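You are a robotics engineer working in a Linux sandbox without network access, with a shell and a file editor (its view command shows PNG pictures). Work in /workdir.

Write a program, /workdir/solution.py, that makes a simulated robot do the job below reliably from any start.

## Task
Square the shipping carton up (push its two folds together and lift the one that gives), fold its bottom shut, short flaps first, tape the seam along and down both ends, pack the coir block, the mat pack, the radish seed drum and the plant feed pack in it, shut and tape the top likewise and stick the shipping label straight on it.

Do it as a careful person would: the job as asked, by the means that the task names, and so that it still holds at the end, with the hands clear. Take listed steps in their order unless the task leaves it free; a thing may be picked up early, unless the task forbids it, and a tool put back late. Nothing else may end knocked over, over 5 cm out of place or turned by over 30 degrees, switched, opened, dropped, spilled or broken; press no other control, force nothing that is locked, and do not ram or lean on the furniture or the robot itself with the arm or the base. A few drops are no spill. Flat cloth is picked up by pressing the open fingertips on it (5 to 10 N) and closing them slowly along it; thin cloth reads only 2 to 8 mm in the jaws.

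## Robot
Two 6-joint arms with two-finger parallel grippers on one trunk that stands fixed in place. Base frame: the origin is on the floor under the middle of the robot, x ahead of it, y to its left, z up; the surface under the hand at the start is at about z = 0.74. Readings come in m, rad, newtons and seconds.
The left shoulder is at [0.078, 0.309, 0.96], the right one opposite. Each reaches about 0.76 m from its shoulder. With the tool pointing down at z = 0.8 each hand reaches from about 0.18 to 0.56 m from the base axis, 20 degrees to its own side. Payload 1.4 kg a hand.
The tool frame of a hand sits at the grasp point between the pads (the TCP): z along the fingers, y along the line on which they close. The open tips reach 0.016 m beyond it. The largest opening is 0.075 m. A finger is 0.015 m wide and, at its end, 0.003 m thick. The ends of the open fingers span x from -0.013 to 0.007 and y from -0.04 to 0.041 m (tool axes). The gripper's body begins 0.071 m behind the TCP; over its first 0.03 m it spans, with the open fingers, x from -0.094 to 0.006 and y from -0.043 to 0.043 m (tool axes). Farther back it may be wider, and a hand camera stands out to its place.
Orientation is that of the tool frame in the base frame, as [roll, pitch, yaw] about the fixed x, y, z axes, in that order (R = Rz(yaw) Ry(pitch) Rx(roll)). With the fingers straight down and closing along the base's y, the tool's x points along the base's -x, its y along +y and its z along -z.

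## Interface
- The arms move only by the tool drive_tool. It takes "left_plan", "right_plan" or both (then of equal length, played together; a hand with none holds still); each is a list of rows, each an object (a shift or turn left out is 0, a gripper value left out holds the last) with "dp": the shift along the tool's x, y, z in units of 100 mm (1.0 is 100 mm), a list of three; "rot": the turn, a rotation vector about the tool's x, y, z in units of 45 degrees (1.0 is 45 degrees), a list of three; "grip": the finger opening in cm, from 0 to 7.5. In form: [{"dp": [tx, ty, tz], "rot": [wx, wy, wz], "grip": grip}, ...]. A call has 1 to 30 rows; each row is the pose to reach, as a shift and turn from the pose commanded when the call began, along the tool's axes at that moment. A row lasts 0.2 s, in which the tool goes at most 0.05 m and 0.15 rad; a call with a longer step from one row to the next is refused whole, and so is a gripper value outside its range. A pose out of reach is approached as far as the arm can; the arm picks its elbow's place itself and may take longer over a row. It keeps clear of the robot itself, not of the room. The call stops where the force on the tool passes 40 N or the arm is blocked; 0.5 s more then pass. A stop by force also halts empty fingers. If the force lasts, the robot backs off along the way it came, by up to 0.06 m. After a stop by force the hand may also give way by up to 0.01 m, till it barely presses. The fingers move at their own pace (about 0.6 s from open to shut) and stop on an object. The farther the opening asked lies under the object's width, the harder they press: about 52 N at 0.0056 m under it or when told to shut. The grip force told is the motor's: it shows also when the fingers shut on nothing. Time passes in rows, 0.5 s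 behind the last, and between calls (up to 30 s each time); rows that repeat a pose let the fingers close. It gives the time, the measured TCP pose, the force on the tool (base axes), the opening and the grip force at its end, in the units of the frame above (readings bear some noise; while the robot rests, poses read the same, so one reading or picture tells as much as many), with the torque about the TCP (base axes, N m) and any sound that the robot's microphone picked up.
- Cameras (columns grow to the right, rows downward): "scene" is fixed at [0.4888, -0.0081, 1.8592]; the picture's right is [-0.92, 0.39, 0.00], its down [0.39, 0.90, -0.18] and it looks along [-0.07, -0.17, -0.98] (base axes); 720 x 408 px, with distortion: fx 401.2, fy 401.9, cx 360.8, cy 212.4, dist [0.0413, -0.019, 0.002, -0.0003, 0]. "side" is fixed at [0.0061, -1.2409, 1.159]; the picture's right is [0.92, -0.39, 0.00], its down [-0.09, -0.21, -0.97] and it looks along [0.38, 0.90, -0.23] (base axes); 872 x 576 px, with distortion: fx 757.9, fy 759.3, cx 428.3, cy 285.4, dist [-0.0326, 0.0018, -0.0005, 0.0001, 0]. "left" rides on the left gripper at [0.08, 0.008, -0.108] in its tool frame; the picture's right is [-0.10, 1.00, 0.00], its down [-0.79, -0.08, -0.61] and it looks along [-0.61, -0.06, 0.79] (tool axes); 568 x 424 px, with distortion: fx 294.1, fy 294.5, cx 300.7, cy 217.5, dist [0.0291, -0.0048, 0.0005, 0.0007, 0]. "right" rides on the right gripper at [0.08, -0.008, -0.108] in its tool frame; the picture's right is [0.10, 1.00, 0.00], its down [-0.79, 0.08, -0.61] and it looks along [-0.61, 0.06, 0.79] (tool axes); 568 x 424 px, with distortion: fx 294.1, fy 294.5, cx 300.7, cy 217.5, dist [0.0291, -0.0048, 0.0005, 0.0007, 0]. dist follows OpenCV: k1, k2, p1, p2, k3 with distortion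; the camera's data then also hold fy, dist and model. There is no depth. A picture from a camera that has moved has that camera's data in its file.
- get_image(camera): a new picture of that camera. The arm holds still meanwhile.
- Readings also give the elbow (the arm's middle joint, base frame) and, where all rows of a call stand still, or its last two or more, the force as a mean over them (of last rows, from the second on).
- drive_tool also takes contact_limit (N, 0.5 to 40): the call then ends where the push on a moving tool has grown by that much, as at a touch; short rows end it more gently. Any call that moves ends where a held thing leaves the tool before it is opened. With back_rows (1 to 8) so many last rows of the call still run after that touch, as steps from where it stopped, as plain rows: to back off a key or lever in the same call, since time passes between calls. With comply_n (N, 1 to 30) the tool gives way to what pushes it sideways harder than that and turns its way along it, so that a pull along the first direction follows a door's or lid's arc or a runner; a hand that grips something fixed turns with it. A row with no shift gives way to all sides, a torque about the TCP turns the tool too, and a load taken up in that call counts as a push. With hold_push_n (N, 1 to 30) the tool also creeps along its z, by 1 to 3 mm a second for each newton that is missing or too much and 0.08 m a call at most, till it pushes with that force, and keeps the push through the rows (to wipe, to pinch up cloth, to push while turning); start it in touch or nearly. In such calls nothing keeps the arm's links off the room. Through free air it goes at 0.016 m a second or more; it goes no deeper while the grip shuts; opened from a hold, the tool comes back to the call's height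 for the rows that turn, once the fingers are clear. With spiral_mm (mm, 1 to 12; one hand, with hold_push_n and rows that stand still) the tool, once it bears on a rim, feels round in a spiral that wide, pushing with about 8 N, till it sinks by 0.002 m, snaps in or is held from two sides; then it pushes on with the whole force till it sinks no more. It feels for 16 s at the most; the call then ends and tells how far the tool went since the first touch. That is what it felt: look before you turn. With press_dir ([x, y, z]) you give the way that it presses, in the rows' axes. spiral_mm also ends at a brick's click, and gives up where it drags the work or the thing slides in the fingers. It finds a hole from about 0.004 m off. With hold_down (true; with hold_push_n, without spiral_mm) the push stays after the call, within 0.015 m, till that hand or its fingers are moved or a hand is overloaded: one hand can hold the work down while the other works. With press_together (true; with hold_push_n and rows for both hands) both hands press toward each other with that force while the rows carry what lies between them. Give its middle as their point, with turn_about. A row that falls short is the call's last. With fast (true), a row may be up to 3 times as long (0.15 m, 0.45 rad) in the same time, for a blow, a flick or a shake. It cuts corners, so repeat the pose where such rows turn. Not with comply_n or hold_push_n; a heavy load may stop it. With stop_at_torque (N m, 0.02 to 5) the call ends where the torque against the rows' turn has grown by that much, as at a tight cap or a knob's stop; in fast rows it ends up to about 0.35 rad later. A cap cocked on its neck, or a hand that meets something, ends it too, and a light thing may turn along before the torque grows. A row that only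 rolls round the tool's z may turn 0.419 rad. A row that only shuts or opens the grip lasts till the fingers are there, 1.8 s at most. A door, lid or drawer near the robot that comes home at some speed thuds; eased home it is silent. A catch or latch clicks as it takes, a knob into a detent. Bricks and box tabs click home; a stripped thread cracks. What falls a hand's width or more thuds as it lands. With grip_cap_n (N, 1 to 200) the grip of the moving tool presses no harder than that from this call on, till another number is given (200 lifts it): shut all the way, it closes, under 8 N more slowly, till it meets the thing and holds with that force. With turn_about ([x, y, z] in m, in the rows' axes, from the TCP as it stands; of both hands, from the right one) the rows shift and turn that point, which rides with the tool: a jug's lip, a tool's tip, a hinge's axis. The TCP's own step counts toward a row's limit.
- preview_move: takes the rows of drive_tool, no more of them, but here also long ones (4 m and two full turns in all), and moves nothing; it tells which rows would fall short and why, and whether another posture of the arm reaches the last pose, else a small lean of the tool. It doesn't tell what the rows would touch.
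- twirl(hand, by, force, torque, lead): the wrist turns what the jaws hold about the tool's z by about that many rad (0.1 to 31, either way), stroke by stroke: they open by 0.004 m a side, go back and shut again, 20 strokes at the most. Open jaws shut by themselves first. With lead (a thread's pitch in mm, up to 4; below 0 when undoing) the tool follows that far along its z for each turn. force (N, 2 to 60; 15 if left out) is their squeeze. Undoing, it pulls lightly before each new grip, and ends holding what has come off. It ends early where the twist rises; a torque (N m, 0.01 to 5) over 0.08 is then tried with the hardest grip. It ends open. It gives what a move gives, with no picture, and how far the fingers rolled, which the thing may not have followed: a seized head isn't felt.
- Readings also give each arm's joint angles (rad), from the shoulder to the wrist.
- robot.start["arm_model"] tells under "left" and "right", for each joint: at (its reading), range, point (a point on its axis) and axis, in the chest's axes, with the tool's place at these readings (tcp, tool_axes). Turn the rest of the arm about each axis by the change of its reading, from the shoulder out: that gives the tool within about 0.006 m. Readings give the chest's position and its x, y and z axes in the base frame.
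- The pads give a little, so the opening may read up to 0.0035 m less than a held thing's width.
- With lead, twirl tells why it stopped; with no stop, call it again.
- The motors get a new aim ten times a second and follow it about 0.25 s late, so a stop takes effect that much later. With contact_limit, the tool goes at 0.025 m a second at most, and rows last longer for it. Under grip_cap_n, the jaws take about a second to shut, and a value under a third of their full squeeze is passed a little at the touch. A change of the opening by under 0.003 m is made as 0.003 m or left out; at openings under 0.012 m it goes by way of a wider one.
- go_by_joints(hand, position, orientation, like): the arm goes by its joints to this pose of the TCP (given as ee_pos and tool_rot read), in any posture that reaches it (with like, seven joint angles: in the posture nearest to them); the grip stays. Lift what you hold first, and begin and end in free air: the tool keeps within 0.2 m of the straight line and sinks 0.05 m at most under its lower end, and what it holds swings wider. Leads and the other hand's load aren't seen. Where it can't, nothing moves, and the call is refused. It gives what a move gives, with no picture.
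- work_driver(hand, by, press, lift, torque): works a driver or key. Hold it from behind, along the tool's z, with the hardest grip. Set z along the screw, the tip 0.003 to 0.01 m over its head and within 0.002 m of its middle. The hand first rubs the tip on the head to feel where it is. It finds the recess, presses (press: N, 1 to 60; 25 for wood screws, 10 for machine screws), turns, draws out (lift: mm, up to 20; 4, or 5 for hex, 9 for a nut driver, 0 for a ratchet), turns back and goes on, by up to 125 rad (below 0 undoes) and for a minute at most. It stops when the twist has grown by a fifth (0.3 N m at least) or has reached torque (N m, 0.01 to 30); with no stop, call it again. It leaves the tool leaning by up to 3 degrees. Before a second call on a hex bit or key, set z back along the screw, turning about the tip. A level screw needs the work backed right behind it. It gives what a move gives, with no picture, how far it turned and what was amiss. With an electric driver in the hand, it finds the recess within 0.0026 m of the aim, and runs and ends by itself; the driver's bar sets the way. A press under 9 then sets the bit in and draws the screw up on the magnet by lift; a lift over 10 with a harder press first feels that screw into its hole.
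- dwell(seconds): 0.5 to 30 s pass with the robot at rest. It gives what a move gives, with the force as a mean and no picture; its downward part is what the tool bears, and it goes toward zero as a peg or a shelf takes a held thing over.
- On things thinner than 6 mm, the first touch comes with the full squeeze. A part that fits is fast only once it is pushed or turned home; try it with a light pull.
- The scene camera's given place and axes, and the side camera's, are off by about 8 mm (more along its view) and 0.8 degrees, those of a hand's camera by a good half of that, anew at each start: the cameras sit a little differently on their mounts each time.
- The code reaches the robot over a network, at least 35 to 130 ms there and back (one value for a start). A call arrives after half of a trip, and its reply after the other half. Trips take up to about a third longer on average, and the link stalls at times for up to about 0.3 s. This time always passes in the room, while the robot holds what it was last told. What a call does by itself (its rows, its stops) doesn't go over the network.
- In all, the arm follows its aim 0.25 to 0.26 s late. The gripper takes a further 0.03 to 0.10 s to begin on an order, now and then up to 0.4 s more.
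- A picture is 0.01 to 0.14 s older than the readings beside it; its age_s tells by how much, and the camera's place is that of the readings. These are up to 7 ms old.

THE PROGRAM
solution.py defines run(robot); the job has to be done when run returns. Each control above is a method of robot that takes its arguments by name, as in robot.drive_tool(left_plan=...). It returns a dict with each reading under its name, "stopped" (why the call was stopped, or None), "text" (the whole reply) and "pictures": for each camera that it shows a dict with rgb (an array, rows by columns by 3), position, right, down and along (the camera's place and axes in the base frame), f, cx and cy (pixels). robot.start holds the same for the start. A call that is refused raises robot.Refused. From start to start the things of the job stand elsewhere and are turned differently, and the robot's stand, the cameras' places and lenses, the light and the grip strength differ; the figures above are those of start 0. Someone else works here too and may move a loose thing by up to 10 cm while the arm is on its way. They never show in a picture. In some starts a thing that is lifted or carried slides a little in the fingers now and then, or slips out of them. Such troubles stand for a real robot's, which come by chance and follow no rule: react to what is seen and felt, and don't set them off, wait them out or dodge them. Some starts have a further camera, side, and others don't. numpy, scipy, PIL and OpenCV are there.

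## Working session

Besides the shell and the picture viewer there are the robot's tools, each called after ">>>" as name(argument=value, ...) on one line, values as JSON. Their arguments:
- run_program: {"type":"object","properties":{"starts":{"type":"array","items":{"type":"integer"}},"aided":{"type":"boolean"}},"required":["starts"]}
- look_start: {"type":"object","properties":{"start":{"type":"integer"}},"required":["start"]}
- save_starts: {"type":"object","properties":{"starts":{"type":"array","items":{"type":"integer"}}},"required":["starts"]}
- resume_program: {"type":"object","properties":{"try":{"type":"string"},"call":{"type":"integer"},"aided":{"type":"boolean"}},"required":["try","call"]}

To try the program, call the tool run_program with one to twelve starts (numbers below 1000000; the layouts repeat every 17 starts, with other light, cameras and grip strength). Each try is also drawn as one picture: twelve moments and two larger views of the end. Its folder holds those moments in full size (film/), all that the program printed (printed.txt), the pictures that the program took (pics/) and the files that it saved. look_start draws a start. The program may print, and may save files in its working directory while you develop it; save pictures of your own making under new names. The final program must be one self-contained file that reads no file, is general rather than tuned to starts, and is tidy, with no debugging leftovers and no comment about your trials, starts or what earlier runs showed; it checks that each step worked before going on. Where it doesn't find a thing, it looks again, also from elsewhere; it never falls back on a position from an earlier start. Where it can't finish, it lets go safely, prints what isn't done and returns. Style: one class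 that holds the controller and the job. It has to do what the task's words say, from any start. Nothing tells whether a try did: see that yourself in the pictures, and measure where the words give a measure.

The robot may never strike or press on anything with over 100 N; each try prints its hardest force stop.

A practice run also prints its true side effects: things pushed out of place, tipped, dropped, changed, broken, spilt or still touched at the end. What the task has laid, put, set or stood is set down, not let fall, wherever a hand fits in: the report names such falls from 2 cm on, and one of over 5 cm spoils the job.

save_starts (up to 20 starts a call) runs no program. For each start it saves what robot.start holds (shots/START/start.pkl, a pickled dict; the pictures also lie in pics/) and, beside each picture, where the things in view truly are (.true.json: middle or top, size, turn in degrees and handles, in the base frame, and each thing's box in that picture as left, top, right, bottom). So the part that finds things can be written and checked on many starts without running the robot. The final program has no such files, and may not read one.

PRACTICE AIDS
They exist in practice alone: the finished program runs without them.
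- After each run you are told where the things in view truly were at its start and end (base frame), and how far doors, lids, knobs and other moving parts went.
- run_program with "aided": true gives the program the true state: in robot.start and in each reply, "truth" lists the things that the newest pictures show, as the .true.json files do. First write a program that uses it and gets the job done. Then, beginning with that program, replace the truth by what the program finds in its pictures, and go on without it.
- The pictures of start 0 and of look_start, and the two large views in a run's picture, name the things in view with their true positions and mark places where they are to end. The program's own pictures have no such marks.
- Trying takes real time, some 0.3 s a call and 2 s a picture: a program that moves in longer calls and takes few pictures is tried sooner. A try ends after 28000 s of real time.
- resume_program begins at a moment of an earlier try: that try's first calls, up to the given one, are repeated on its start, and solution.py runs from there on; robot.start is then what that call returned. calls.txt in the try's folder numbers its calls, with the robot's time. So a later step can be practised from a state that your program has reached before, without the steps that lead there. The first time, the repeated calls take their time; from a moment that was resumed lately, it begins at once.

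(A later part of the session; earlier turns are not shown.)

>>> run_program(starts=[127,130,131,134,136,137,140,142,143,146,154,159], aided=true)

```text
start 127: the program ran to its end; ended at 1435 s after 784 calls; force stops 0; side effects: none; picture: runs/110_start127/film.png
truly, at the start (base frame, m): coir block middle [0.431, 0.532, 0.752], turned -144.0 degrees; shipping carton inside top [0.253, 0.173, 0.814], turned -21.0 degrees; mat pack middle [0.404, 0.379, 0.75], turned -22.0 degrees; radish seed drum middle [0.364, -0.094, 0.758], turned -155.0 degrees; plant feed pack middle [0.538, 0.054, 0.757], turned -157.0 degrees; shipping label middle [0.134, 0.546, 0.811], turned -23.0 degrees; shipping carton front bottom flap middle [0.237, 0.131, 0.737], turned to 0.0 degrees (shut 90.0, open 0.0); shipping carton back bottom flap middle [0.377, 0.078, 0.747], turned to 0.0 degrees (shut 90.0, open 0.0); shipping carton left bottom flap middle [0.21, 0.146, 0.744], turned to 0.0 degrees (shut 90.0, open 0.0); shipping carton left top flap middle [0.271, 0.305, 0.744], turned to 0.0 degrees (shut 90.0, open 0.0); shipping carton right bottom flap middle [0.407, 0.071, 0.74], turned to -0.0 degrees (shut 90.0, open 0.0); shipping carton front top flap middle [0.3, 0.297, 0.737], turned to 0.0 degrees (shut 90.0, open 0.0); label feeder middle [0.144, 0.569, 0.773], turned -23.0 degrees; shipping carton back wall middle [0.409, 0.161, 0.747], turned to 178.0 degrees (shut 90.0, open 0.0); shipping carton left wall middle [0.241, 0.225, 0.744], turned to 2.0 degrees (shut 90.0, open 0.0); shipping carton right wall middle [0.437, 0.15, 0.74], turned to 2.0 degrees (shut 90.0, open 0.0)
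truly, at the end (base frame, m): shipping carton middle [0.431, 0.106, 0.788], turned -15.0 degrees; shipping label middle [0.425, 0.046, 0.84], turned -107.0 degrees; label feeder middle [0.144, 0.569, 0.773], turned -23.0 degrees
truly, parts that move: shipping carton front bottom flap turns from 90 (shut) to 0 (open) degrees: 0 at the start, -3.5 to 90.8 on the way, 90.2 at the end; shipping carton back bottom flap turns from 90 (shut) to 0 (open) degrees: 0 at the start, -7.4 to 90.8 on the way, 90 at the end; shipping carton left bottom flap turns from 90 (shut) to 0 (open) degrees: 0 at the start, 0 to 154.5 on the way, 90 at the end; shipping carton left top flap turns from 90 (shut) to 0 (open) degrees: 0 at the start, -0.7 to 145.9 on the way, 90.6 at the end; shipping carton right bottom flap turns from 90 (shut) to 0 (open) degrees: -0 at the start, -0 to 154 on the way, 89.9 at the end; shipping carton front top flap turns from 90 (shut) to 0 (open) degrees: 0 at the start, -1.4 to 90.4 on the way, 90.4 at the end; shipping carton back wall turns from 90 (shut) to 0 (open) degrees: 178 at the start, 45 to 178 on the way, 90.1 at the end; shipping carton left wall turns from 90 (shut) to 0 (open) degrees: 2 at the start, 2 to 135 on the way, 89.9 at the end
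The carton is packed, taped and labelled.

start 130: the program ran to its end; ended at 1329 s after 754 calls; force stops 0; side effects: none; picture: runs/110_start130/film.png
truly, at the start (base frame, m): shipping carton middle [0.524, -0.202, 0.742], turned -132.0 degrees; coir block middle [0.466, 0.05, 0.756], turned -96.0 degrees; shipping carton inside top [0.491, -0.172, 0.819], turned -132.0 degrees; mat pack middle [0.65, 0.02, 0.754], turned -40.0 degrees; radish seed drum middle [0.59, -0.411, 0.762], turned 154.0 degrees; plant feed pack middle [0.67, -0.48, 0.761], turned 170.0 degrees; shipping label middle [0.692, 0.147, 0.816], turned -76.0 degrees; green tape gun middle [0.412, -0.643, 0.769], turned 14.0 degrees; shipping carton right wall middle [0.403, -0.336, 0.745], turned to 2.0 degrees (shut 90.0, open 0.0); shipping carton right bottom flap middle [0.34, -0.278, 0.745], turned to -0.0 degrees (shut 90.0, open 0.0); shipping carton right top flap middle [0.466, -0.392, 0.745], turned to -0.0 degrees (shut 90.0, open 0.0); shipping carton back wall middle [0.423, -0.313, 0.751], turned to 178.0 degrees (shut 90.0, open 0.0); shipping carton back bottom flap middle [0.357, -0.253, 0.751], turned to 0.0 degrees (shut 90.0, open 0.0); shipping carton back top flap middle [0.489, -0.373, 0.751], turned to 0.0 degrees (shut 90.0, open 0.0)
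truly, at the end (base frame, m): shipping carton middle [0.404, -0.1, 0.793], turned 156.0 degrees; shipping label middle [0.448, -0.011, 0.845], turned -114.0 degrees; green tape gun middle [0.41, -0.643, 0.769], turned 13.0 degrees
truly, parts that move: shipping carton right wall turns from 90 (shut) to 0 (open) degrees: 2 at the start, 2 to 135 on the way, 91 at the end; shipping carton right bottom flap turns from 90 (shut) to 0 (open) degrees: -0 at the start, -0 to 153.2 on the way, 89.9 at the end; shipping carton right top flap turns from 90 (shut) to 0 (open) degrees: -0 at the start, -2.7 to 141.8 on the way, 90 at the end; shipping carton back wall turns from 90 (shut) to 0 (open) degrees: 178 at the start, 45 to 178 on the way, 89 at the end; shipping carton back bottom flap turns from 90 (shut) to 0 (open) degrees: 0 at the start, -7.1 to 90.5 on the way, 90 at the end; shipping carton back top flap turns from 90 (shut) to 0 (open) degrees: 0 at the start, -1.4 to 90.4 on the way, 90.3 at the end; shipping carton front bottom flap turns from 90 (shut) to 0 (open) degrees: 0 at the start, -2.2 to 90.5 on the way, 90 at the end; shipping carton left bottom flap turns from 90 (shut) to 0 (open) degrees: 0 at the start, 0 to 150.7 on the way, 89.7 at the end
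The carton is packed, taped and labelled.

start 131: the program ran to its end; ended at 1448 s after 816 calls; force stops 0; side effects: none; picture: runs/110_start131/film.png
truly, at the start (base frame, m): shipping carton middle [0.415, -0.01, 0.747], turned -89.0 degrees; coir block middle [0.475, 0.163, 0.761], turned -179.0 degrees; shipping carton inside top [0.371, -0.011, 0.824], turned -89.0 degrees; mat pack middle [0.62, 0.005, 0.759], turned 102.0 degrees; radish seed drum middle [0.506, -0.35, 0.767], turned 34.0 degrees; plant feed pack middle [0.653, -0.276, 0.766], turned 137.0 degrees; shipping label middle [0.408, 0.3, 0.821], turned -89.0 degrees; shipping carton back bottom flap middle [0.33, -0.162, 0.756], turned to 0.0 degrees (shut 90.0, open 0.0); shipping carton back wall middle [0.419, -0.16, 0.756], turned to 178.0 degrees (shut 90.0, open 0.0); shipping carton front bottom flap middle [0.326, -0.012, 0.747], turned to 0.0 degrees (shut 90.0, open 0.0); shipping carton left bottom flap middle [0.33, 0.018, 0.754], turned to 0.0 degrees (shut 90.0, open 0.0); shipping carton left wall middle [0.415, 0.02, 0.754], turned to 2.0 degrees (shut 90.0, open 0.0); shipping carton back top flap middle [0.507, -0.158, 0.756], turned to 0.0 degrees (shut 90.0, open 0.0); shipping carton front top flap middle [0.504, -0.008, 0.747], turned to 0.0 degrees (shut 90.0, open 0.0); shipping carton left top flap middle [0.499, 0.022, 0.754], turned to 0.0 degrees (shut 90.0, open 0.0); label feeder middle [0.434, 0.3, 0.783], turned -89.0 degrees
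truly, at the end (base frame, m): shipping carton middle [0.387, -0.1, 0.798], turned 157.0 degrees; shipping label middle [0.431, -0.007, 0.85], turned -113.0 degrees
truly, parts that move: shipping carton back bottom flap turns from 90 (shut) to 0 (open) degrees: 0 at the start, -11.3 to 90.6 on the way, 90 at the end; shipping carton back wall turns from 90 (shut) to 0 (open) degrees: 178 at the start, 45 to 178 on the way, 90 at the end; shipping carton front bottom flap turns from 90 (shut) to 0 (open) degrees: 0 at the start, -2.3 to 90.7 on the way, 90 at the end; shipping carton left bottom flap turns from 90 (shut) to 0 (open) degrees: 0 at the start, 0 to 151.8 on the way, 89.7 at the end; shipping carton left wall turns from 90 (shut) to 0 (open) degrees: 2 at the start, 2 to 135 on the way, 90 at the end; shipping carton back top flap turns from 90 (shut) to 0 (open) degrees: 0 at the start, -1.4 to 90.4 on the way, 90.4 at the end; shipping carton front top flap turns from 90 (shut) to 0 (open) degrees: 0 at the start, -5.3 to 90.5 on the way, 90.3 at the end; shipping carton left top flap turns from 90 (shut) to 0 (open) degrees: 0 at the start, -0.8 to 140.7 on the way, 90.5 at the end
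While packing the plant feed pack: the plant feed pack has moved.
The carton is packed, taped and labelled.

start 134: the program ran to its end; ended at 746 s after 359 calls; force stops 0; side effects: order front bottom is still touched; picture: runs/110_start134/film.png
truly, at the start (base frame, m): shipping carton middle [0.364, -0.29, 0.745], turned -116.0 degrees; coir block middle [0.635, -0.324, 0.759], turned 75.0 degrees; shipping carton inside top [0.324, -0.271, 0.821], turned -116.0 degrees; mat pack middle [0.575, -0.217, 0.757], turned -19.0 degrees; radish seed drum middle [0.518, -0.475, 0.765], turned -95.0 degrees; plant feed pack middle [0.48, -0.552, 0.764], turned 2.0 degrees; shipping label middle [0.566, 0.113, 0.818], turned -150.0 degrees; shipping carton back wall middle [0.299, -0.425, 0.754], turned to 178.0 degrees (shut 90.0, open 0.0); shipping carton back top flap middle [0.379, -0.464, 0.754], turned to 0.0 degrees (shut 90.0, open 0.0); shipping carton back bottom flap middle [0.219, -0.386, 0.754], turned to 0.0 degrees (shut 90.0, open 0.0); shipping carton front top flap middle [0.444, -0.329, 0.745], turned to 0.0 degrees (shut 90.0, open 0.0); shipping carton left wall middle [0.378, -0.263, 0.751], turned to 2.0 degrees (shut 90.0, open 0.0); shipping carton left top flap middle [0.454, -0.3, 0.751], turned to 0.0 degrees (shut 90.0, open 0.0); shipping carton front bottom flap middle [0.284, -0.251, 0.745], turned to 0.0 degrees (shut 90.0, open 0.0); shipping carton left bottom flap middle [0.301, -0.226, 0.751], turned to 0.0 degrees (shut 90.0, open 0.0); green tape gun middle [0.325, -0.669, 0.772], turned -26.0 degrees
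truly, at the end (base frame, m): shipping carton middle [0.255, -0.041, 0.839], turned -45.0 degrees; coir block middle [0.635, -0.324, 0.759], turned 75.0 degrees; shipping carton inside top [0.283, 0.023, 0.894], turned -45.0 degrees; mat pack middle [0.425, 0.005, 0.757], turned 38.0 degrees; radish seed drum middle [0.518, -0.475, 0.765], turned -95.0 degrees; plant feed pack middle [0.48, -0.552, 0.764], turned 2.0 degrees; shipping label middle [0.566, 0.113, 0.818], turned -150.0 degrees; green tape gun middle [0.311, -0.676, 0.772], turned 30.0 degrees
truly, parts that move: shipping carton back wall turns from 90 (shut) to 0 (open) degrees: 178 at the start, 45 to 178 on the way, 91.9 at the end; shipping carton back top flap turns from 90 (shut) to 0 (open) degrees: 0 at the start, -5.6 to 0.9 on the way, -1.2 at the end; shipping carton back bottom flap turns from 90 (shut) to 0 (open) degrees: 0 at the start, -55.5 to 10 on the way, -28.6 at the end; shipping carton front top flap turns from 90 (shut) to 0 (open) degrees: 0 at the start, -0.7 to 7.1 on the way, 1.2 at the end; shipping carton left wall turns from 90 (shut) to 0 (open) degrees: 2 at the start, 2 to 135 on the way, 88.1 at the end; shipping carton left top flap turns from 90 (shut) to 0 (open) degrees: 0 at the start, -0.5 to 2.4 on the way, 0.2 at the end; shipping carton front bottom flap turns from 90 (shut) to 0 (open) degrees: 0 at the start, -5.7 to 55.3 on the way, 9.6 at the end; shipping carton left bottom flap turns from 90 (shut) to 0 (open) degrees: 0 at the start, -0.4 to 145.3 on the way, 87.4 at the end
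While looking at the carton: the carton is not to be made out.
While looking at the carton: the carton is not to be made out.
While looking at the carton: the carton is not to be made out.
Stopped, because looking at the carton does not work. Not done: the bottom, packing the coir block, packing the mat pack, packing the radish seed drum, packing the plant feed pack, the top, the label.

start 136: the program ran to its end; ended at 1491 s after 802 calls; force stops 0; side effects: none; picture: runs/110_start136/film.png
truly, at the start (base frame, m): shipping carton middle [0.417, -0.068, 0.744], turned -89.0 degrees; coir block middle [0.435, 0.126, 0.758], turned -72.0 degrees; shipping carton inside top [0.373, -0.069, 0.821], turned -89.0 degrees; mat pack middle [0.63, 0.001, 0.756], turned -98.0 degrees; radish seed drum middle [0.63, -0.273, 0.764], turned -25.0 degrees; plant feed pack middle [0.45, -0.371, 0.763], turned -70.0 degrees; shipping label middle [0.535, 0.134, 0.818], turned -81.0 degrees; shipping carton back bottom flap middle [0.332, -0.22, 0.753], turned to 0.0 degrees (shut 90.0, open 0.0); shipping carton right bottom flap middle [0.337, -0.25, 0.747], turned to -0.0 degrees (shut 90.0, open 0.0); shipping carton back wall middle [0.421, -0.218, 0.753], turned to 178.0 degrees (shut 90.0, open 0.0); shipping carton right wall middle [0.422, -0.248, 0.747], turned to 2.0 degrees (shut 90.0, open 0.0); shipping carton left bottom flap middle [0.332, -0.04, 0.751], turned to 0.0 degrees (shut 90.0, open 0.0); shipping carton front bottom flap middle [0.328, -0.07, 0.744], turned to 0.0 degrees (shut 90.0, open 0.0); shipping carton left wall middle [0.416, -0.038, 0.751], turned to 2.0 degrees (shut 90.0, open 0.0); shipping carton back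 top flap middle [0.51, -0.216, 0.753], turned to 0.0 degrees (shut 90.0, open 0.0); shipping carton right top flap middle [0.507, -0.246, 0.747], turned to -0.0 degrees (shut 90.0, open 0.0)
truly, at the end (base frame, m): shipping carton middle [0.379, -0.109, 0.795], turned 162.0 degrees; shipping label middle [0.414, -0.019, 0.848], turned -108.0 degrees
truly, parts that move: shipping carton back bottom flap turns from 90 (shut) to 0 (open) degrees: 0 at the start, -7.9 to 90.5 on the way, 90.2 at the end; shipping carton right bottom flap turns from 90 (shut) to 0 (open) degrees: -0 at the start, -0 to 151.2 on the way, 89.9 at the end; shipping carton back wall turns from 90 (shut) to 0 (open) degrees: 178 at the start, 45 to 178 on the way, 88.9 at the end; shipping carton right wall turns from 90 (shut) to 0 (open) degrees: 2 at the start, 2 to 135 on the way, 91.1 at the end; shipping carton left bottom flap turns from 90 (shut) to 0 (open) degrees: 0 at the start, 0 to 154.6 on the way, 89.9 at the end; shipping carton front bottom flap turns from 90 (shut) to 0 (open) degrees: 0 at the start, -2.1 to 90.7 on the way, 90 at the end; shipping carton left wall turns from 90 (shut) to 0 (open) degrees: 2 at the start, 2 to 135 on the way, 91.1 at the end; shipping carton back top flap turns from 90 (shut) to 0 (open) degrees: 0 at the start, -1.4 to 90.3 on the way, 90.3 at the end
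While packing the coir block: the coir block has moved.
While sticking the label on: a move was cut short: right hand out of reach, approached as far as the arm can.
The carton is packed, taped and labelled.

start 137: the program ran to its end; ended at 1731 s after 912 calls; force stops 0; side effects: none; picture: runs/110_start137/film.png
truly, at the start (base frame, m): shipping carton middle [0.48, 0.073, 0.745], turned -76.0 degrees; coir block middle [0.695, 0.125, 0.759], turned 68.0 degrees; shipping carton inside top [0.437, 0.062, 0.822], turned -76.0 degrees; mat pack middle [0.532, 0.293, 0.757], turned -153.0 degrees; radish seed drum middle [0.747, -0.077, 0.765], turned -159.0 degrees; plant feed pack middle [0.726, -0.174, 0.764], turned -60.0 degrees; shipping label middle [0.405, 0.374, 0.818], turned -76.0 degrees; shipping carton left bottom flap middle [0.39, 0.081, 0.751], turned to 0.0 degrees (shut 90.0, open 0.0); shipping carton front bottom flap middle [0.394, 0.051, 0.745], turned to 0.0 degrees (shut 90.0, open 0.0); shipping carton back bottom flap middle [0.43, -0.094, 0.754], turned to 0.0 degrees (shut 90.0, open 0.0); shipping carton left wall middle [0.473, 0.102, 0.751], turned to 2.0 degrees (shut 90.0, open 0.0); shipping carton right bottom flap middle [0.441, -0.122, 0.748], turned to -0.0 degrees (shut 90.0, open 0.0); label feeder middle [0.43, 0.38, 0.781], turned -76.0 degrees; shipping carton back wall middle [0.516, -0.073, 0.754], turned to 178.0 degrees (shut 90.0, open 0.0); shipping carton left top flap middle [0.555, 0.123, 0.751], turned to 0.0 degrees (shut 90.0, open 0.0); shipping carton front top flap middle [0.566, 0.094, 0.745], turned to 0.0 degrees (shut 90.0, open 0.0)
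truly, at the end (base frame, m): shipping carton middle [0.384, -0.103, 0.796], turned 156.0 degrees; shipping label middle [0.418, -0.013, 0.848], turned -114.0 degrees; label feeder middle [0.43, 0.38, 0.781], turned -76.0 degrees
truly, parts that move: shipping carton left bottom flap turns from 90 (shut) to 0 (open) degrees: 0 at the start, 0 to 152.9 on the way, 89.7 at the end; shipping carton front bottom flap turns from 90 (shut) to 0 (open) degrees: 0 at the start, -13.3 to 90.7 on the way, 90 at the end; shipping carton back bottom flap turns from 90 (shut) to 0 (open) degrees: 0 at the start, -10.2 to 90.5 on the way, 90 at the end; shipping carton left wall turns from 90 (shut) to 0 (open) degrees: 2 at the start, 2 to 135 on the way, 88.7 at the end; shipping carton right bottom flap turns from 90 (shut) to 0 (open) degrees: -0 at the start, -0 to 153.8 on the way, 89.9 at the end; shipping carton back wall turns from 90 (shut) to 0 (open) degrees: 178 at the start, 45 to 178 on the way, 91.3 at the end; shipping carton left top flap turns from 90 (shut) to 0 (open) degrees: 0 at the start, -1.3 to 140.7 on the way, 90 at the end; shipping carton front top flap turns from 90 (shut) to 0 (open) degrees: 0 at the start, -5.6 to 90.4 on the way, 90.3 at the end
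While pushing the coir block nearer: the coir block is not where it was.
While squaring the carton: the fingers have missed the fold.
The carton is packed, taped and labelled.

start 140: the program ran to its end; ended at 1386 s after 800 calls; force stops 0; side effects: none; picture: runs/110_start140/film.png
truly, at the start (base frame, m): shipping carton middle [0.447, -0.131, 0.745], turned -108.0 degrees; coir block middle [0.65, 0.048, 0.759], turned 142.0 degrees; shipping carton inside top [0.404, -0.117, 0.821], turned -108.0 degrees; mat pack middle [0.449, 0.062, 0.757], turned 83.0 degrees; radish seed drum middle [0.666, -0.221, 0.765], turned -145.0 degrees; plant feed pack middle [0.347, -0.413, 0.764], turned 28.0 degrees; shipping label middle [0.567, 0.214, 0.818], turned -85.0 degrees; shipping carton back wall middle [0.402, -0.274, 0.754], turned to 178.0 degrees (shut 90.0, open 0.0); shipping carton back bottom flap middle [0.317, -0.247, 0.754], turned to 0.0 degrees (shut 90.0, open 0.0); shipping carton right wall middle [0.392, -0.302, 0.747], turned to 2.0 degrees (shut 90.0, open 0.0); shipping carton right bottom flap middle [0.312, -0.277, 0.747], turned to -0.0 degrees (shut 90.0, open 0.0); shipping carton back top flap middle [0.486, -0.3, 0.754], turned to 0.0 degrees (shut 90.0, open 0.0); shipping carton right top flap middle [0.473, -0.328, 0.747], turned to -0.0 degrees (shut 90.0, open 0.0); shipping carton front bottom flap middle [0.362, -0.104, 0.745], turned to 0.0 degrees (shut 90.0, open 0.0); shipping carton left wall middle [0.456, -0.102, 0.751], turned to 2.0 degrees (shut 90.0, open 0.0); shipping carton left bottom flap middle [0.375, -0.076, 0.751], turned to 0.0 degrees (shut 90.0, open 0.0)
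truly, at the end (base frame, m): shipping carton middle [0.392, -0.103, 0.795], turned 156.0 degrees; shipping label middle [0.432, -0.011, 0.848], turned -113.0 degrees; green tape gun middle [0.434, -0.621, 0.772], turned 8.0 degrees
truly, parts that move: shipping carton back wall turns from 90 (shut) to 0 (open) degrees: 178 at the start, 45 to 178 on the way, 91.1 at the end; shipping carton back bottom flap turns from 90 (shut) to 0 (open) degrees: 0 at the start, -9.3 to 90.5 on the way, 90 at the end; shipping carton right wall turns from 90 (shut) to 0 (open) degrees: 2 at the start, 2 to 135 on the way, 88.9 at the end; shipping carton right bottom flap turns from 90 (shut) to 0 (open) degrees: -0 at the start, -0 to 153.7 on the way, 89.9 at the end; shipping carton back top flap turns from 90 (shut) to 0 (open) degrees: 0 at the start, -1.4 to 90.3 on the way, 90.3 at the end; shipping carton right top flap turns from 90 (shut) to 0 (open) degrees: -0 at the start, -1 to 143.5 on the way, 90 at the end; shipping carton front bottom flap turns from 90 (shut) to 0 (open) degrees: 0 at the start, -2 to 90.6 on the way, 90 at the end; shipping carton left wall turns from 90 (shut) to 0 (open) degrees: 2 at the start, 2 to 135 on the way, 88.9 at the end
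The carton is packed, taped and labelled.

start 142: the program ran to its end; ended at 1751 s after 894 calls; force stops 0; side effects: none; picture: runs/110_start142/film.png
truly, at the start (base frame, m): shipping carton middle [0.49, -0.035, 0.74], turned -81.0 degrees; coir block middle [0.769, 0.169, 0.754], turned 71.0 degrees; shipping carton inside top [0.446, -0.042, 0.817], turned -81.0 degrees; mat pack middle [0.384, 0.179, 0.752], turned -22.0 degrees; radish seed drum middle [0.516, -0.323, 0.76], turned 66.0 degrees; plant feed pack middle [0.718, -0.171, 0.759], turned -65.0 degrees; shipping label middle [0.483, 0.238, 0.814], turned -81.0 degrees; shipping carton back bottom flap middle [0.425, -0.197, 0.749], turned to 0.0 degrees (shut 90.0, open 0.0); shipping carton left bottom flap middle [0.402, -0.019, 0.747], turned to 0.0 degrees (shut 90.0, open 0.0); shipping carton front bottom flap middle [0.402, -0.049, 0.74], turned to 0.0 degrees (shut 90.0, open 0.0); label feeder middle [0.509, 0.243, 0.776], turned -81.0 degrees; shipping carton back wall middle [0.513, -0.184, 0.749], turned to 178.0 degrees (shut 90.0, open 0.0); shipping carton left wall middle [0.486, -0.006, 0.747], turned to 2.0 degrees (shut 90.0, open 0.0); shipping carton left top flap middle [0.569, 0.007, 0.747], turned to 0.0 degrees (shut 90.0, open 0.0); shipping carton back top flap middle [0.601, -0.17, 0.749], turned to 0.0 degrees (shut 90.0, open 0.0); shipping carton front top flap middle [0.578, -0.022, 0.74], turned to 0.0 degrees (shut 90.0, open 0.0)
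truly, at the end (base frame, m): shipping carton middle [0.41, -0.102, 0.791], turned 156.0 degrees; shipping label middle [0.454, -0.005, 0.843], turned -113.0 degrees
truly, parts that move: shipping carton back bottom flap turns from 90 (shut) to 0 (open) degrees: 0 at the start, -8.2 to 90.5 on the way, 90 at the end; shipping carton left bottom flap turns from 90 (shut) to 0 (open) degrees: 0 at the start, 0 to 151.9 on the way, 89.8 at the end; shipping carton front bottom flap turns from 90 (shut) to 0 (open) degrees: 0 at the start, -2.1 to 90.5 on the way, 90 at the end; shipping carton back wall turns from 90 (shut) to 0 (open) degrees: 178 at the start, 45 to 178 on the way, 90.7 at the end; shipping carton left wall turns from 90 (shut) to 0 (open) degrees: 2 at the start, 2 to 135 on the way, 89.3 at the end; shipping carton left top flap turns from 90 (shut) to 0 (open) degrees: 0 at the start, 0 to 140.8 on the way, 90 at the end; shipping carton back top flap turns from 90 (shut) to 0 (open) degrees: 0 at the start, -0.2 to 90.4 on the way, 90.3 at the end; shipping carton front top flap turns from 90 (shut) to 0 (open) degrees: 0 at the start, -5 to 90.4 on the way, 90.3 at the end
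The carton is packed, taped and labelled.

start 143: the program ran to its end; ended at 1377 s after 768 calls; force stops 0; side effects: none; picture: runs/110_start143/film.png
truly, at the start (base frame, m): shipping carton middle [0.336, 0.032, 0.741], turned -75.0 degrees; coir block middle [0.611, 0.341, 0.755], turned 72.0 degrees; shipping carton inside top [0.293, 0.021, 0.817], turned -75.0 degrees; mat pack middle [0.508, 0.211, 0.753], turned -90.0 degrees; radish seed drum middle [0.264, -0.3, 0.761], turned 65.0 degrees; plant feed pack middle [0.509, -0.249, 0.76], turned 119.0 degrees; shipping label middle [0.329, 0.335, 0.814], turned -88.0 degrees; shipping carton back wall middle [0.375, -0.113, 0.75], turned to 178.0 degrees (shut 90.0, open 0.0); shipping carton back bottom flap middle [0.289, -0.136, 0.75], turned to 0.0 degrees (shut 90.0, open 0.0); shipping carton right wall middle [0.383, -0.142, 0.743], turned to 2.0 degrees (shut 90.0, open 0.0); shipping carton right bottom flap middle [0.301, -0.164, 0.743], turned to -0.0 degrees (shut 90.0, open 0.0); label feeder middle [0.355, 0.336, 0.776], turned -88.0 degrees; shipping carton left top flap middle [0.411, 0.083, 0.747], turned to 0.0 degrees (shut 90.0, open 0.0); shipping carton left wall middle [0.328, 0.061, 0.747], turned to 2.0 degrees (shut 90.0, open 0.0); shipping carton front bottom flap middle [0.251, 0.009, 0.741], turned to 0.0 degrees (shut 90.0, open 0.0); shipping carton back top flap middle [0.461, -0.09, 0.75], turned to 0.0 degrees (shut 90.0, open 0.0)
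truly, at the end (base frame, m): shipping carton middle [0.392, -0.105, 0.791], turned 157.0 degrees; shipping label middle [0.437, -0.014, 0.844], turned -113.0 degrees; label feeder middle [0.355, 0.336, 0.776], turned -89.0 degrees
truly, parts that move: shipping carton back wall turns from 90 (shut) to 0 (open) degrees: 178 at the start, 45 to 178 on the way, 91.3 at the end; shipping carton back bottom flap turns from 90 (shut) to 0 (open) degrees: 0 at the start, -8.4 to 90.5 on the way, 90.2 at the end; shipping carton right wall turns from 90 (shut) to 0 (open) degrees: 2 at the start, 2 to 135 on the way, 88.7 at the end; shipping carton right bottom flap turns from 90 (shut) to 0 (open) degrees: -0 at the start, -0 to 155.1 on the way, 90 at the end; shipping carton left top flap turns from 90 (shut) to 0 (open) degrees: 0 at the start, -0.5 to 140.8 on the way, 90 at the end; shipping carton left wall turns from 90 (shut) to 0 (open) degrees: 2 at the start, 2 to 135 on the way, 88.7 at the end; shipping carton front bottom flap turns from 90 (shut) to 0 (open) degrees: 0 at the start, -2.2 to 90.7 on the way, 90 at the end; shipping carton back top flap turns from 90 (shut) to 0 (open) degrees: 0 at the start, -1.4 to 90.4 on the way, 90.3 at the end
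While packing the coir block: the coir block has moved.
The carton is packed, taped and labelled.

start 146: the program ran to its end; ended at 1590 s after 861 calls; force stops 0; side effects: none; picture: runs/110_start146/film.png
truly, at the start (base frame, m): shipping carton middle [0.454, 0.058, 0.739], turned -65.0 degrees; coir block middle [0.481, 0.422, 0.754], turned -159.0 degrees; shipping carton inside top [0.414, 0.039, 0.816], turned -65.0 degrees; mat pack middle [0.27, 0.23, 0.752], turned -87.0 degrees; radish seed drum middle [0.658, 0.109, 0.76], turned 174.0 degrees; plant feed pack middle [0.705, -0.201, 0.759], turned -135.0 degrees; shipping label middle [0.261, 0.397, 0.813], turned -84.0 degrees; label feeder middle [0.287, 0.399, 0.775], turned -84.0 degrees; shipping carton back bottom flap middle [0.437, -0.115, 0.748], turned to 0.0 degrees (shut 90.0, open 0.0); shipping carton front bottom flap middle [0.373, 0.02, 0.739], turned to 0.0 degrees (shut 90.0, open 0.0); shipping carton left bottom flap middle [0.364, 0.049, 0.746], turned to 0.0 degrees (shut 90.0, open 0.0); shipping carton right bottom flap middle [0.453, -0.141, 0.742], turned to -0.0 degrees (shut 90.0, open 0.0); shipping carton back wall middle [0.517, -0.078, 0.748], turned to 178.0 degrees (shut 90.0, open 0.0); shipping carton left wall middle [0.441, 0.085, 0.746], turned to 2.0 degrees (shut 90.0, open 0.0); shipping carton right wall middle [0.53, -0.106, 0.742], turned to 2.0 degrees (shut 90.0, open 0.0); shipping carton left top flap middle [0.518, 0.121, 0.746], turned to 0.0 degrees (shut 90.0, open 0.0)
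truly, at the end (base frame, m): shipping carton middle [0.389, -0.102, 0.79], turned 157.0 degrees; shipping label middle [0.427, -0.012, 0.842], turned -118.0 degrees; label feeder middle [0.287, 0.399, 0.775], turned -84.0 degrees
truly, parts that move: shipping carton back bottom flap turns from 90 (shut) to 0 (open) degrees: 0 at the start, -9.6 to 90.6 on the way, 90.2 at the end; shipping carton front bottom flap turns from 90 (shut) to 0 (open) degrees: 0 at the start, -2.1 to 90.8 on the way, 90 at the end; shipping carton left bottom flap turns from 90 (shut) to 0 (open) degrees: 0 at the start, 0 to 153.2 on the way, 89.9 at the end; shipping carton right bottom flap turns from 90 (shut) to 0 (open) degrees: -0 at the start, -0 to 150.7 on the way, 90 at the end; shipping carton back wall turns from 90 (shut) to 0 (open) degrees: 178 at the start, 45 to 178 on the way, 89.7 at the end; shipping carton left wall turns from 90 (shut) to 0 (open) degrees: 2 at the start, 2 to 135 on the way, 90.3 at the end; shipping carton right wall turns from 90 (shut) to 0 (open) degrees: 2 at the start, 2 to 135 on the way, 90.3 at the end; shipping carton left top flap turns from 90 (shut) to 0 (open) degrees: 0 at the start, -1.2 to 140.7 on the way, 90.1 at the end
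While packing the mat pack: a move was cut short: stopped in row 6 (left hand): the held thing left the tool; the commanded pose is now the measured one.
While packing the mat pack: the mat pack is not in the fingers.
While sticking the label on: a move was cut short: left hand out of reach, approached as far as the arm can.
While sticking the label on: a move was cut short: left hand out of reach, approached as far as the arm can.
The carton is packed, taped and labelled.

start 154: the program ran to its end; ended at 1579 s after 859 calls; force stops 0; side effects: none; picture: runs/110_start154/film.png
truly, at the start (base frame, m): shipping carton middle [0.48, 0.073, 0.751], turned -76.0 degrees; coir block middle [0.695, 0.125, 0.765], turned 68.0 degrees; shipping carton inside top [0.437, 0.062, 0.827], turned -76.0 degrees; mat pack middle [0.532, 0.293, 0.763], turned -153.0 degrees; radish seed drum middle [0.747, -0.077, 0.771], turned -159.0 degrees; plant feed pack middle [0.726, -0.174, 0.77], turned -60.0 degrees; shipping label middle [0.405, 0.374, 0.824], turned -76.0 degrees; shipping carton back bottom flap middle [0.43, -0.094, 0.76], turned to 0.0 degrees (shut 90.0, open 0.0); shipping carton front bottom flap middle [0.394, 0.051, 0.751], turned to 0.0 degrees (shut 90.0, open 0.0); shipping carton left bottom flap middle [0.39, 0.081, 0.757], turned to 0.0 degrees (shut 90.0, open 0.0); shipping carton right bottom flap middle [0.441, -0.122, 0.753], turned to -0.0 degrees (shut 90.0, open 0.0); shipping carton back wall middle [0.516, -0.073, 0.76], turned to 178.0 degrees (shut 90.0, open 0.0); label feeder middle [0.43, 0.38, 0.786], turned -76.0 degrees; shipping carton left wall middle [0.473, 0.102, 0.757], turned to 2.0 degrees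 (shut 90.0, open 0.0); shipping carton right wall middle [0.524, -0.102, 0.753], turned to 2.0 degrees (shut 90.0, open 0.0); shipping carton back top flap middle [0.602, -0.051, 0.76], turned to 0.0 degrees (shut 90.0, open 0.0)
truly, at the end (base frame, m): shipping carton middle [0.387, -0.105, 0.801], turned 157.0 degrees; shipping label middle [0.429, -0.012, 0.854], turned -113.0 degrees; label feeder middle [0.43, 0.38, 0.786], turned -76.0 degrees
truly, parts that move: shipping carton back bottom flap turns from 90 (shut) to 0 (open) degrees: 0 at the start, -24.9 to 90.7 on the way, 90.2 at the end; shipping carton front bottom flap turns from 90 (shut) to 0 (open) degrees: 0 at the start, -4.5 to 90.7 on the way, 90 at the end; shipping carton left bottom flap turns from 90 (shut) to 0 (open) degrees: 0 at the start, 0 to 154 on the way, 89.9 at the end; shipping carton right bottom flap turns from 90 (shut) to 0 (open) degrees: -0 at the start, -0 to 153.2 on the way, 89.9 at the end; shipping carton back wall turns from 90 (shut) to 0 (open) degrees: 178 at the start, 45 to 178 on the way, 90.1 at the end; shipping carton left wall turns from 90 (shut) to 0 (open) degrees: 2 at the start, 2 to 135 on the way, 89.9 at the end; shipping carton right wall turns from 90 (shut) to 0 (open) degrees: 2 at the start, 2 to 135 on the way, 89.9 at the end; shipping carton back top flap turns from 90 (shut) to 0 (open) degrees: 0 at the start, -1.5 to 90.5 on the way, 90.4 at the end
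While squaring the carton: the fingers have missed the fold.
The carton is packed, taped and labelled.

start 159: the program ran to its end; ended at 1426 s after 792 calls; force stops 0; side effects: none; picture: runs/110_start159/film.png
truly, at the start (base frame, m): shipping carton middle [0.375, 0.046, 0.745], turned -81.0 degrees; coir block middle [0.653, 0.251, 0.759], turned 71.0 degrees; shipping carton inside top [0.331, 0.04, 0.822], turned -81.0 degrees; mat pack middle [0.268, 0.26, 0.757], turned -22.0 degrees; radish seed drum middle [0.401, -0.241, 0.765], turned 66.0 degrees; plant feed pack middle [0.602, -0.089, 0.764], turned -65.0 degrees; shipping label middle [0.368, 0.32, 0.819], turned -81.0 degrees; shipping carton back bottom flap middle [0.31, -0.115, 0.754], turned to 0.0 degrees (shut 90.0, open 0.0); shipping carton front bottom flap middle [0.287, 0.033, 0.745], turned to 0.0 degrees (shut 90.0, open 0.0); shipping carton left bottom flap middle [0.286, 0.063, 0.752], turned to 0.0 degrees (shut 90.0, open 0.0); shipping carton right bottom flap middle [0.318, -0.145, 0.748], turned to -0.0 degrees (shut 90.0, open 0.0); shipping carton back wall middle [0.398, -0.102, 0.754], turned to 178.0 degrees (shut 90.0, open 0.0); shipping carton left wall middle [0.37, 0.076, 0.752], turned to 2.0 degrees (shut 90.0, open 0.0); shipping carton right wall middle [0.402, -0.132, 0.748], turned to 2.0 degrees (shut 90.0, open 0.0); shipping carton back top flap middle [0.486, -0.088, 0.754], turned to 0.0 degrees (shut 90.0, open 0.0); shipping carton front top flap middle [0.463, 0.06, 0.745], turned to 0.0 degrees (shut 90.0, open 0.0)
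truly, at the end (base frame, m): shipping carton middle [0.375, -0.099, 0.796], turned 157.0 degrees; shipping label middle [0.415, 0.0, 0.848], turned -112.0 degrees; label feeder middle [0.393, 0.324, 0.781], turned -80.0 degrees
truly, parts that move: shipping carton back bottom flap turns from 90 (shut) to 0 (open) degrees: 0 at the start, -9.9 to 90.7 on the way, 90.2 at the end; shipping carton front bottom flap turns from 90 (shut) to 0 (open) degrees: 0 at the start, -3.4 to 90.6 on the way, 90 at the end; shipping carton left bottom flap turns from 90 (shut) to 0 (open) degrees: 0 at the start, 0 to 153 on the way, 89.7 at the end; shipping carton right bottom flap turns from 90 (shut) to 0 (open) degrees: -0 at the start, -0 to 154.4 on the way, 89.9 at the end; shipping carton back wall turns from 90 (shut) to 0 (open) degrees: 178 at the start, 45 to 178 on the way, 89.8 at the end; shipping carton left wall turns from 90 (shut) to 0 (open) degrees: 2 at the start, 2 to 135 on the way, 90.2 at the end; shipping carton right wall turns from 90 (shut) to 0 (open) degrees: 2 at the start, 2 to 135 on the way, 90.2 at the end; shipping carton back top flap turns from 90 (shut) to 0 (open) degrees: 0 at the start, -1.4 to 90.5 on the way, 90.4 at the end
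The carton is packed, taped and labelled.
```

```bash
cd /workdir; ./S 110_start134 | cut -c1-190 | sed -n '/work \[/p;/standing the carton/,$p' | head -50
```

```text
   work [0.425, -0.12] -33.0 1.625 0.08 0.013 0.009 {'c': (0.013, 88, '425,-120,869'), 'r': 'lr tumble:1489', 'a': 'lr fold_pair:1524'}
>> standing the carton bottom up at -90 degrees
   confirm 0.82/158 at 458,-200,820 y-100 w92 1,0,1,0 0,0,0,-2 err 0,-2,-1 max 2
   guesses [0.55, 0.22, 0.56, 0.13, 0.57, 0.13, 0.57] 0.575
   carton 0.55/559 at 411,-129,868 y-86 w89 8,-11,0,-3 2,9,3,-2 err -1,2,-12 max 25
   =245
>> folding the bottom's short flaps
   confirm 0.52/463 at 414,-125,869 y-86 w88 11,-16,-1,-1 -4,6,0,0 err 2,6,-11 max 24
   guesses [0.54, 0.42, 0.52, 0.41, 0.53, 0.41, 0.33] 0.551
   carton 0.54/513 at 417,-117,869 y-85 w87 93,95,0,-2 -2,10,2,-2 err 0,-1,-11 max 24
   =273
>> standing the carton bottom up at -33 degrees
   confirm 0.62/247 at 416,-122,866 y-86 w87 93,95,0,-2 -2,10,3,-2 err 0,-6,-14 max 27
   guesses [0.29, 0.07, 0.29, 0.29, 0.38, 0.38, 0.2] 0.499
   carton 0.50/399 at 403,-121,868 y-35 w89 93,95,-15,11 0,10,15,-14 err 3,-2,-14 max 28
   =295
>> folding the bottom's long flaps
   confirm 0.35/420 at 401,-123,865 y-35 w89 88,94,-15,12 0,11,15,-18 err 1,-3,-17 max 31
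   guesses [0.13, 0.11, 0.01, 0.0, 0.18, 0.19, 0.08] 0.192
   carton 0.19/318 at 275,-34,867 y-35 w79 93,93,-21,15 0,11,15,-14 err -6,-5,-67 max 95
TROUBLE the carton is not to be made out observe:1271 find_carton:1260
   guesses [0.03, 0.05, 0.32, 0.18, 0.25, 0.26, 0.05] 0.366
   carton 0.37/393 at 335,-23,866 y-36 w87 93,95,55,53 0,10,16,-14 err 30,-38,11 max 55
TROUBLE the carton is not to be made out observe:1271 find_carton:1260
   guesses [0.01, 0.06, 0.26, 0.13, 0.22, 0.29, 0.06] 0.338
   carton 0.34/400 at 336,-24,866 y-37 w88 93,95,55,54 0,12,16,-14 err 31,-39,11 max 55
TROUBLE the carton is not to be made out observe:1271 find_carton:1260
EXC looking at the carton does not work work_on:2327 persist:2302
real 1556 cpu 263 clock 745.8
```

View /workdir/runs/110_start134/film.png

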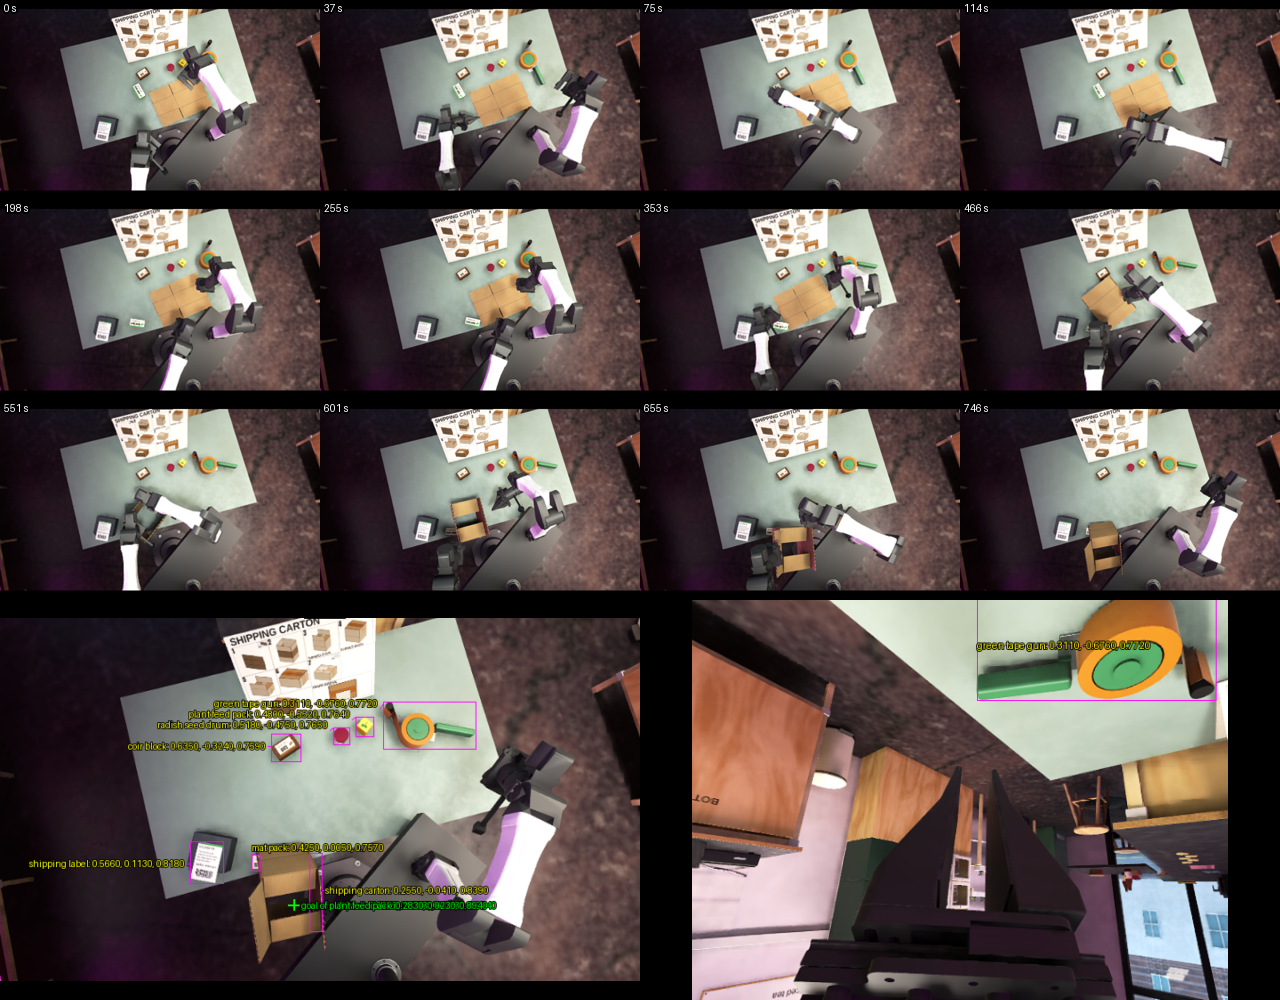

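```bash
cd /workdir && sed -n '198,305p' src/60_carton.py
```

```text
    def wall_toward(self, way):
        carton = self.things["carton"]
        return max(WALLS, key=lambda wall: way @ carton.R @ carton_plates(carton)[wall].axes[:, 2])

    def with_flap(self, wall, angle):
        carton = self.things["carton"]
        return changed(carton, flaps={**carton.flaps, (wall, self.lid().end): angle})

    def on_flap(self, wall, angle, radius=0.055, off=0.0):
        """Where a fingertip is that touches a flap folded by angle, and the way that it pushes."""
        carton, end = self.with_flap(wall, angle), self.lid().end
        flap = placed([carton_plates(carton)[wall, end]], carton.p, carton.R)[0]
        return flap.centre + flap.axes @ vec(0, end * (radius - FLAP / 2), 0.006 + off), -flap.axes[:, 2]

    def fold_pair(self, walls, starts, deepest, force, way_at):
        """Both hands lead opposite flaps round their creases as hard as the card needs. The slower one gets the longer lever."""
        slower = first = min(starts.values())
        rises = vec(*[self.aim(hand).p[2] - self.pose(hand).p[2] for hand in walls])
        for stroke in range(14):
            target, ways, angles, lags = min(max(slower, first) + (22 if stroke else 12), deepest), {}, [], []
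            for (hand, wall), rise in zip(walls.items(), rises):
                push = force * min((target - first) / 25, 1) * self.on_flap(wall, (slower + 2 * target) / 3)[1]
                ways[hand] = way_at(hand, max(target, starts[hand]), 0, rise * max(cos(target), 0))._replace(push=push)
            self.move(0.05, **ways)
            for hand, wall in walls.items():
                aim, (hinge, inward) = max(target, starts[hand]), self.on_flap(wall, 0, 0, -0.006)
                arm = self.on_flap(wall, aim)[0] + self.pose(hand).p - ways[hand].p - hinge
                angles.append(np.arctan2(arm @ inward, arm[2]) / DEG + 6)
                lags.append(aim - angles[-1])
            slower, force = min(angles), np.clip(force + np.clip((max(lags) + np.mean(lags)) / 20, -1, 1.5), 2, 16)
            rises = np.clip(rises + (lags - np.mean(lags)) / 1000, -0.012, 0.012)
            log('   fold', np.round(angles), force, rises * 1000)
            if np.ptp(lags) > 25 or np.mean(angles) > deepest + 25:
                raise Trouble("a hand has lost its flap")
            if np.mean(angles) > deepest - max(5, 2.5 * (force - 7)):
                return
        raise Trouble("the flaps do not fold")

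    def fold_flaps(self):
        """Folds the flaps on the left and right and holds them there a while, since the card springs back.

        Each flap starts between open jaws, where the outer pad pushes it without sliding.
        """
        walls = {hand: self.wall_toward(side * Y) for hand, side in SIDE.items()}
        short = walls["left"] in SHORT
        deepest, seconds = (146 if self.packed else 156, 15) if short else (92, 10)
        starts = {hand: self.things["carton"].flaps.get((wall, self.lid().end), 0) for hand, wall in walls.items()}

        def plain(hand, angle, off=0.0, up=0.0):
            inward, side = heading(self.on_flap(walls[hand], 0)[1]), SIDE[hand]
            tilt = np.interp(angle, (100, 160), (18, 0)) if short else np.interp(angle, (15, 50), (18, 48))
            grip = np.interp(angle, (92, 110) if short else (64, 86), (0.04, 0)) * (up < 0.05)
            R = leaning(inward, tilt, inward + 90 * side) @ rot(Y, angle / 12 - 22)
            apart = ZERO if short else 0.015 * min(angle / 45, 1) * rot(Z, inward - 90)[:, 0]
            point = self.on_flap(walls[hand], angle, np.interp(angle, (90, 146), (0.06, 0.054)), off - 0.003)[0]
            return by_tip(point + up * Z - grip / 2 * side * R[:, 1] + apart, R, grip)

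        def way_at(hand, *where):
            return eased[hand](plain(hand, *where))

        eased = {hand: self.easer(hand, [plain(hand, 0, 0.015, 0.045), plain(hand, 50), plain(hand, deepest), plain(hand, deepest / 3, 0, 0.05)],
                                  range(-25, 16, 5), range(-20, 21, 10), range(-10, 11, 5)) for hand in SIDE}
        self.travel(**{hand: way_at(hand, start, 0.015, 0.045) for hand, start in starts.items()})
        self.confirm("carton", *SIDE)
        self.move(0.06, **{hand: way_at(hand, start, 0.015) for hand, start in starts.items()})
        self.fold_pair(walls, starts, deepest, 4.5 if short else 6.5, way_at)
        self.wait(seconds)
        self.move(0.08, **{hand: [way_at(hand, 0.7 * deepest)._replace(grip=0.0), way_at(hand, deepest / 3, 0, 0.05)] for hand in SIDE})
        for wall in walls.values():
            self.things["carton"] = changed(self.with_flap(wall, 0.6 * deepest), angle=88)

    def spread_flaps(self):
        """Bends the long flaps back from within, since they bar the short ones if they lean inward."""
        carton, ways = self.things["carton"], {}
        for hand, side in SIDE.items():
            wall = max(LONG, key=lambda wall: self.on_flap(wall, 0)[1] @ vec(-side, -side, 0))
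            start = carton.flaps[wall, self.lid().end]
            tips = np.array([self.on_flap(wall, angle, 0.06, off)[0] + up * Z for angle, off, up in
                             ((start, -0.026, 0.045), (start, -0.026, 0), (-16 - start / 4, -0.012, 0), (0, -0.02, 0), (0, -0.02, 0.045))])
            tilt, roll = grid(range(15, 50, 10), range(0, 360, 15))
            R = leaning(-90 * side, tilt[:, None], roll[:, None] + 0 * tips[:, 0])
            ways[hand] = self.rate(hand, tips - R @ TIP, R, 0.0, ((tilt - 35) / 20) ** 2 + sin(roll + 90 * side) ** 2, ("carton",))[0].ways
            ways[hand][2] = ways[hand][2]._replace(push=-3 * self.on_flap(wall, 0)[1])
            self.travel(**{hand: ways[hand][0]._replace(grip=0.0)})
        self.confirm("carton", *SIDE)
        self.move(0.05, **{hand: run[1:3] for hand, run in ways.items()})
        self.wait(8)
        self.move(0.06, **{hand: run[3:] for hand, run in ways.items()})
        for wall in LONG:
            self.things["carton"] = self.with_flap(wall, 0)

    def hold_flaps(self):
        """The left hand presses both long flaps down, one finger on each."""
        lid, carton = self.lid(), self.things["carton"]
        walls = [self.wall_toward(side * lid.R[:, 1]) for side in (1, -1)]
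        start = min(np.mean([carton.flaps[wall, lid.end] for wall in walls]), 60)

        def way_at(angle, force, up=0.0):
            a, b = (self.on_flap(wall, angle, 0.058)[0] for wall in walls)
            return by_tip((a + b) / 2 - 0.03 * lid.R[:, 0] + up * Z, lid.R @ leaning(0, 25, 0), min(norm(a - b) - 0.004, 0.075), -force * Z)

        ways = [way_at(start, 0, 0.03)._replace(grip=0.075)] + [way_at(start + part * (90 - start), 20 * part) for part in np.linspace(0, 1, 4)]
        above, *ways = map(self.easer("left", ways, range(-40, 11, 5), range(-20, 21, 10), range(-10, 11, 5)), ways)
        self.travel(left=above)
        self.confirm("carton", "left")
        self.sight_roller()
        self.move(0.04, left=ways)
        self.things["carton"] = changed(carton, flaps=carton.flaps | {(wall, lid.end): 90 for wall in WALLS})
```

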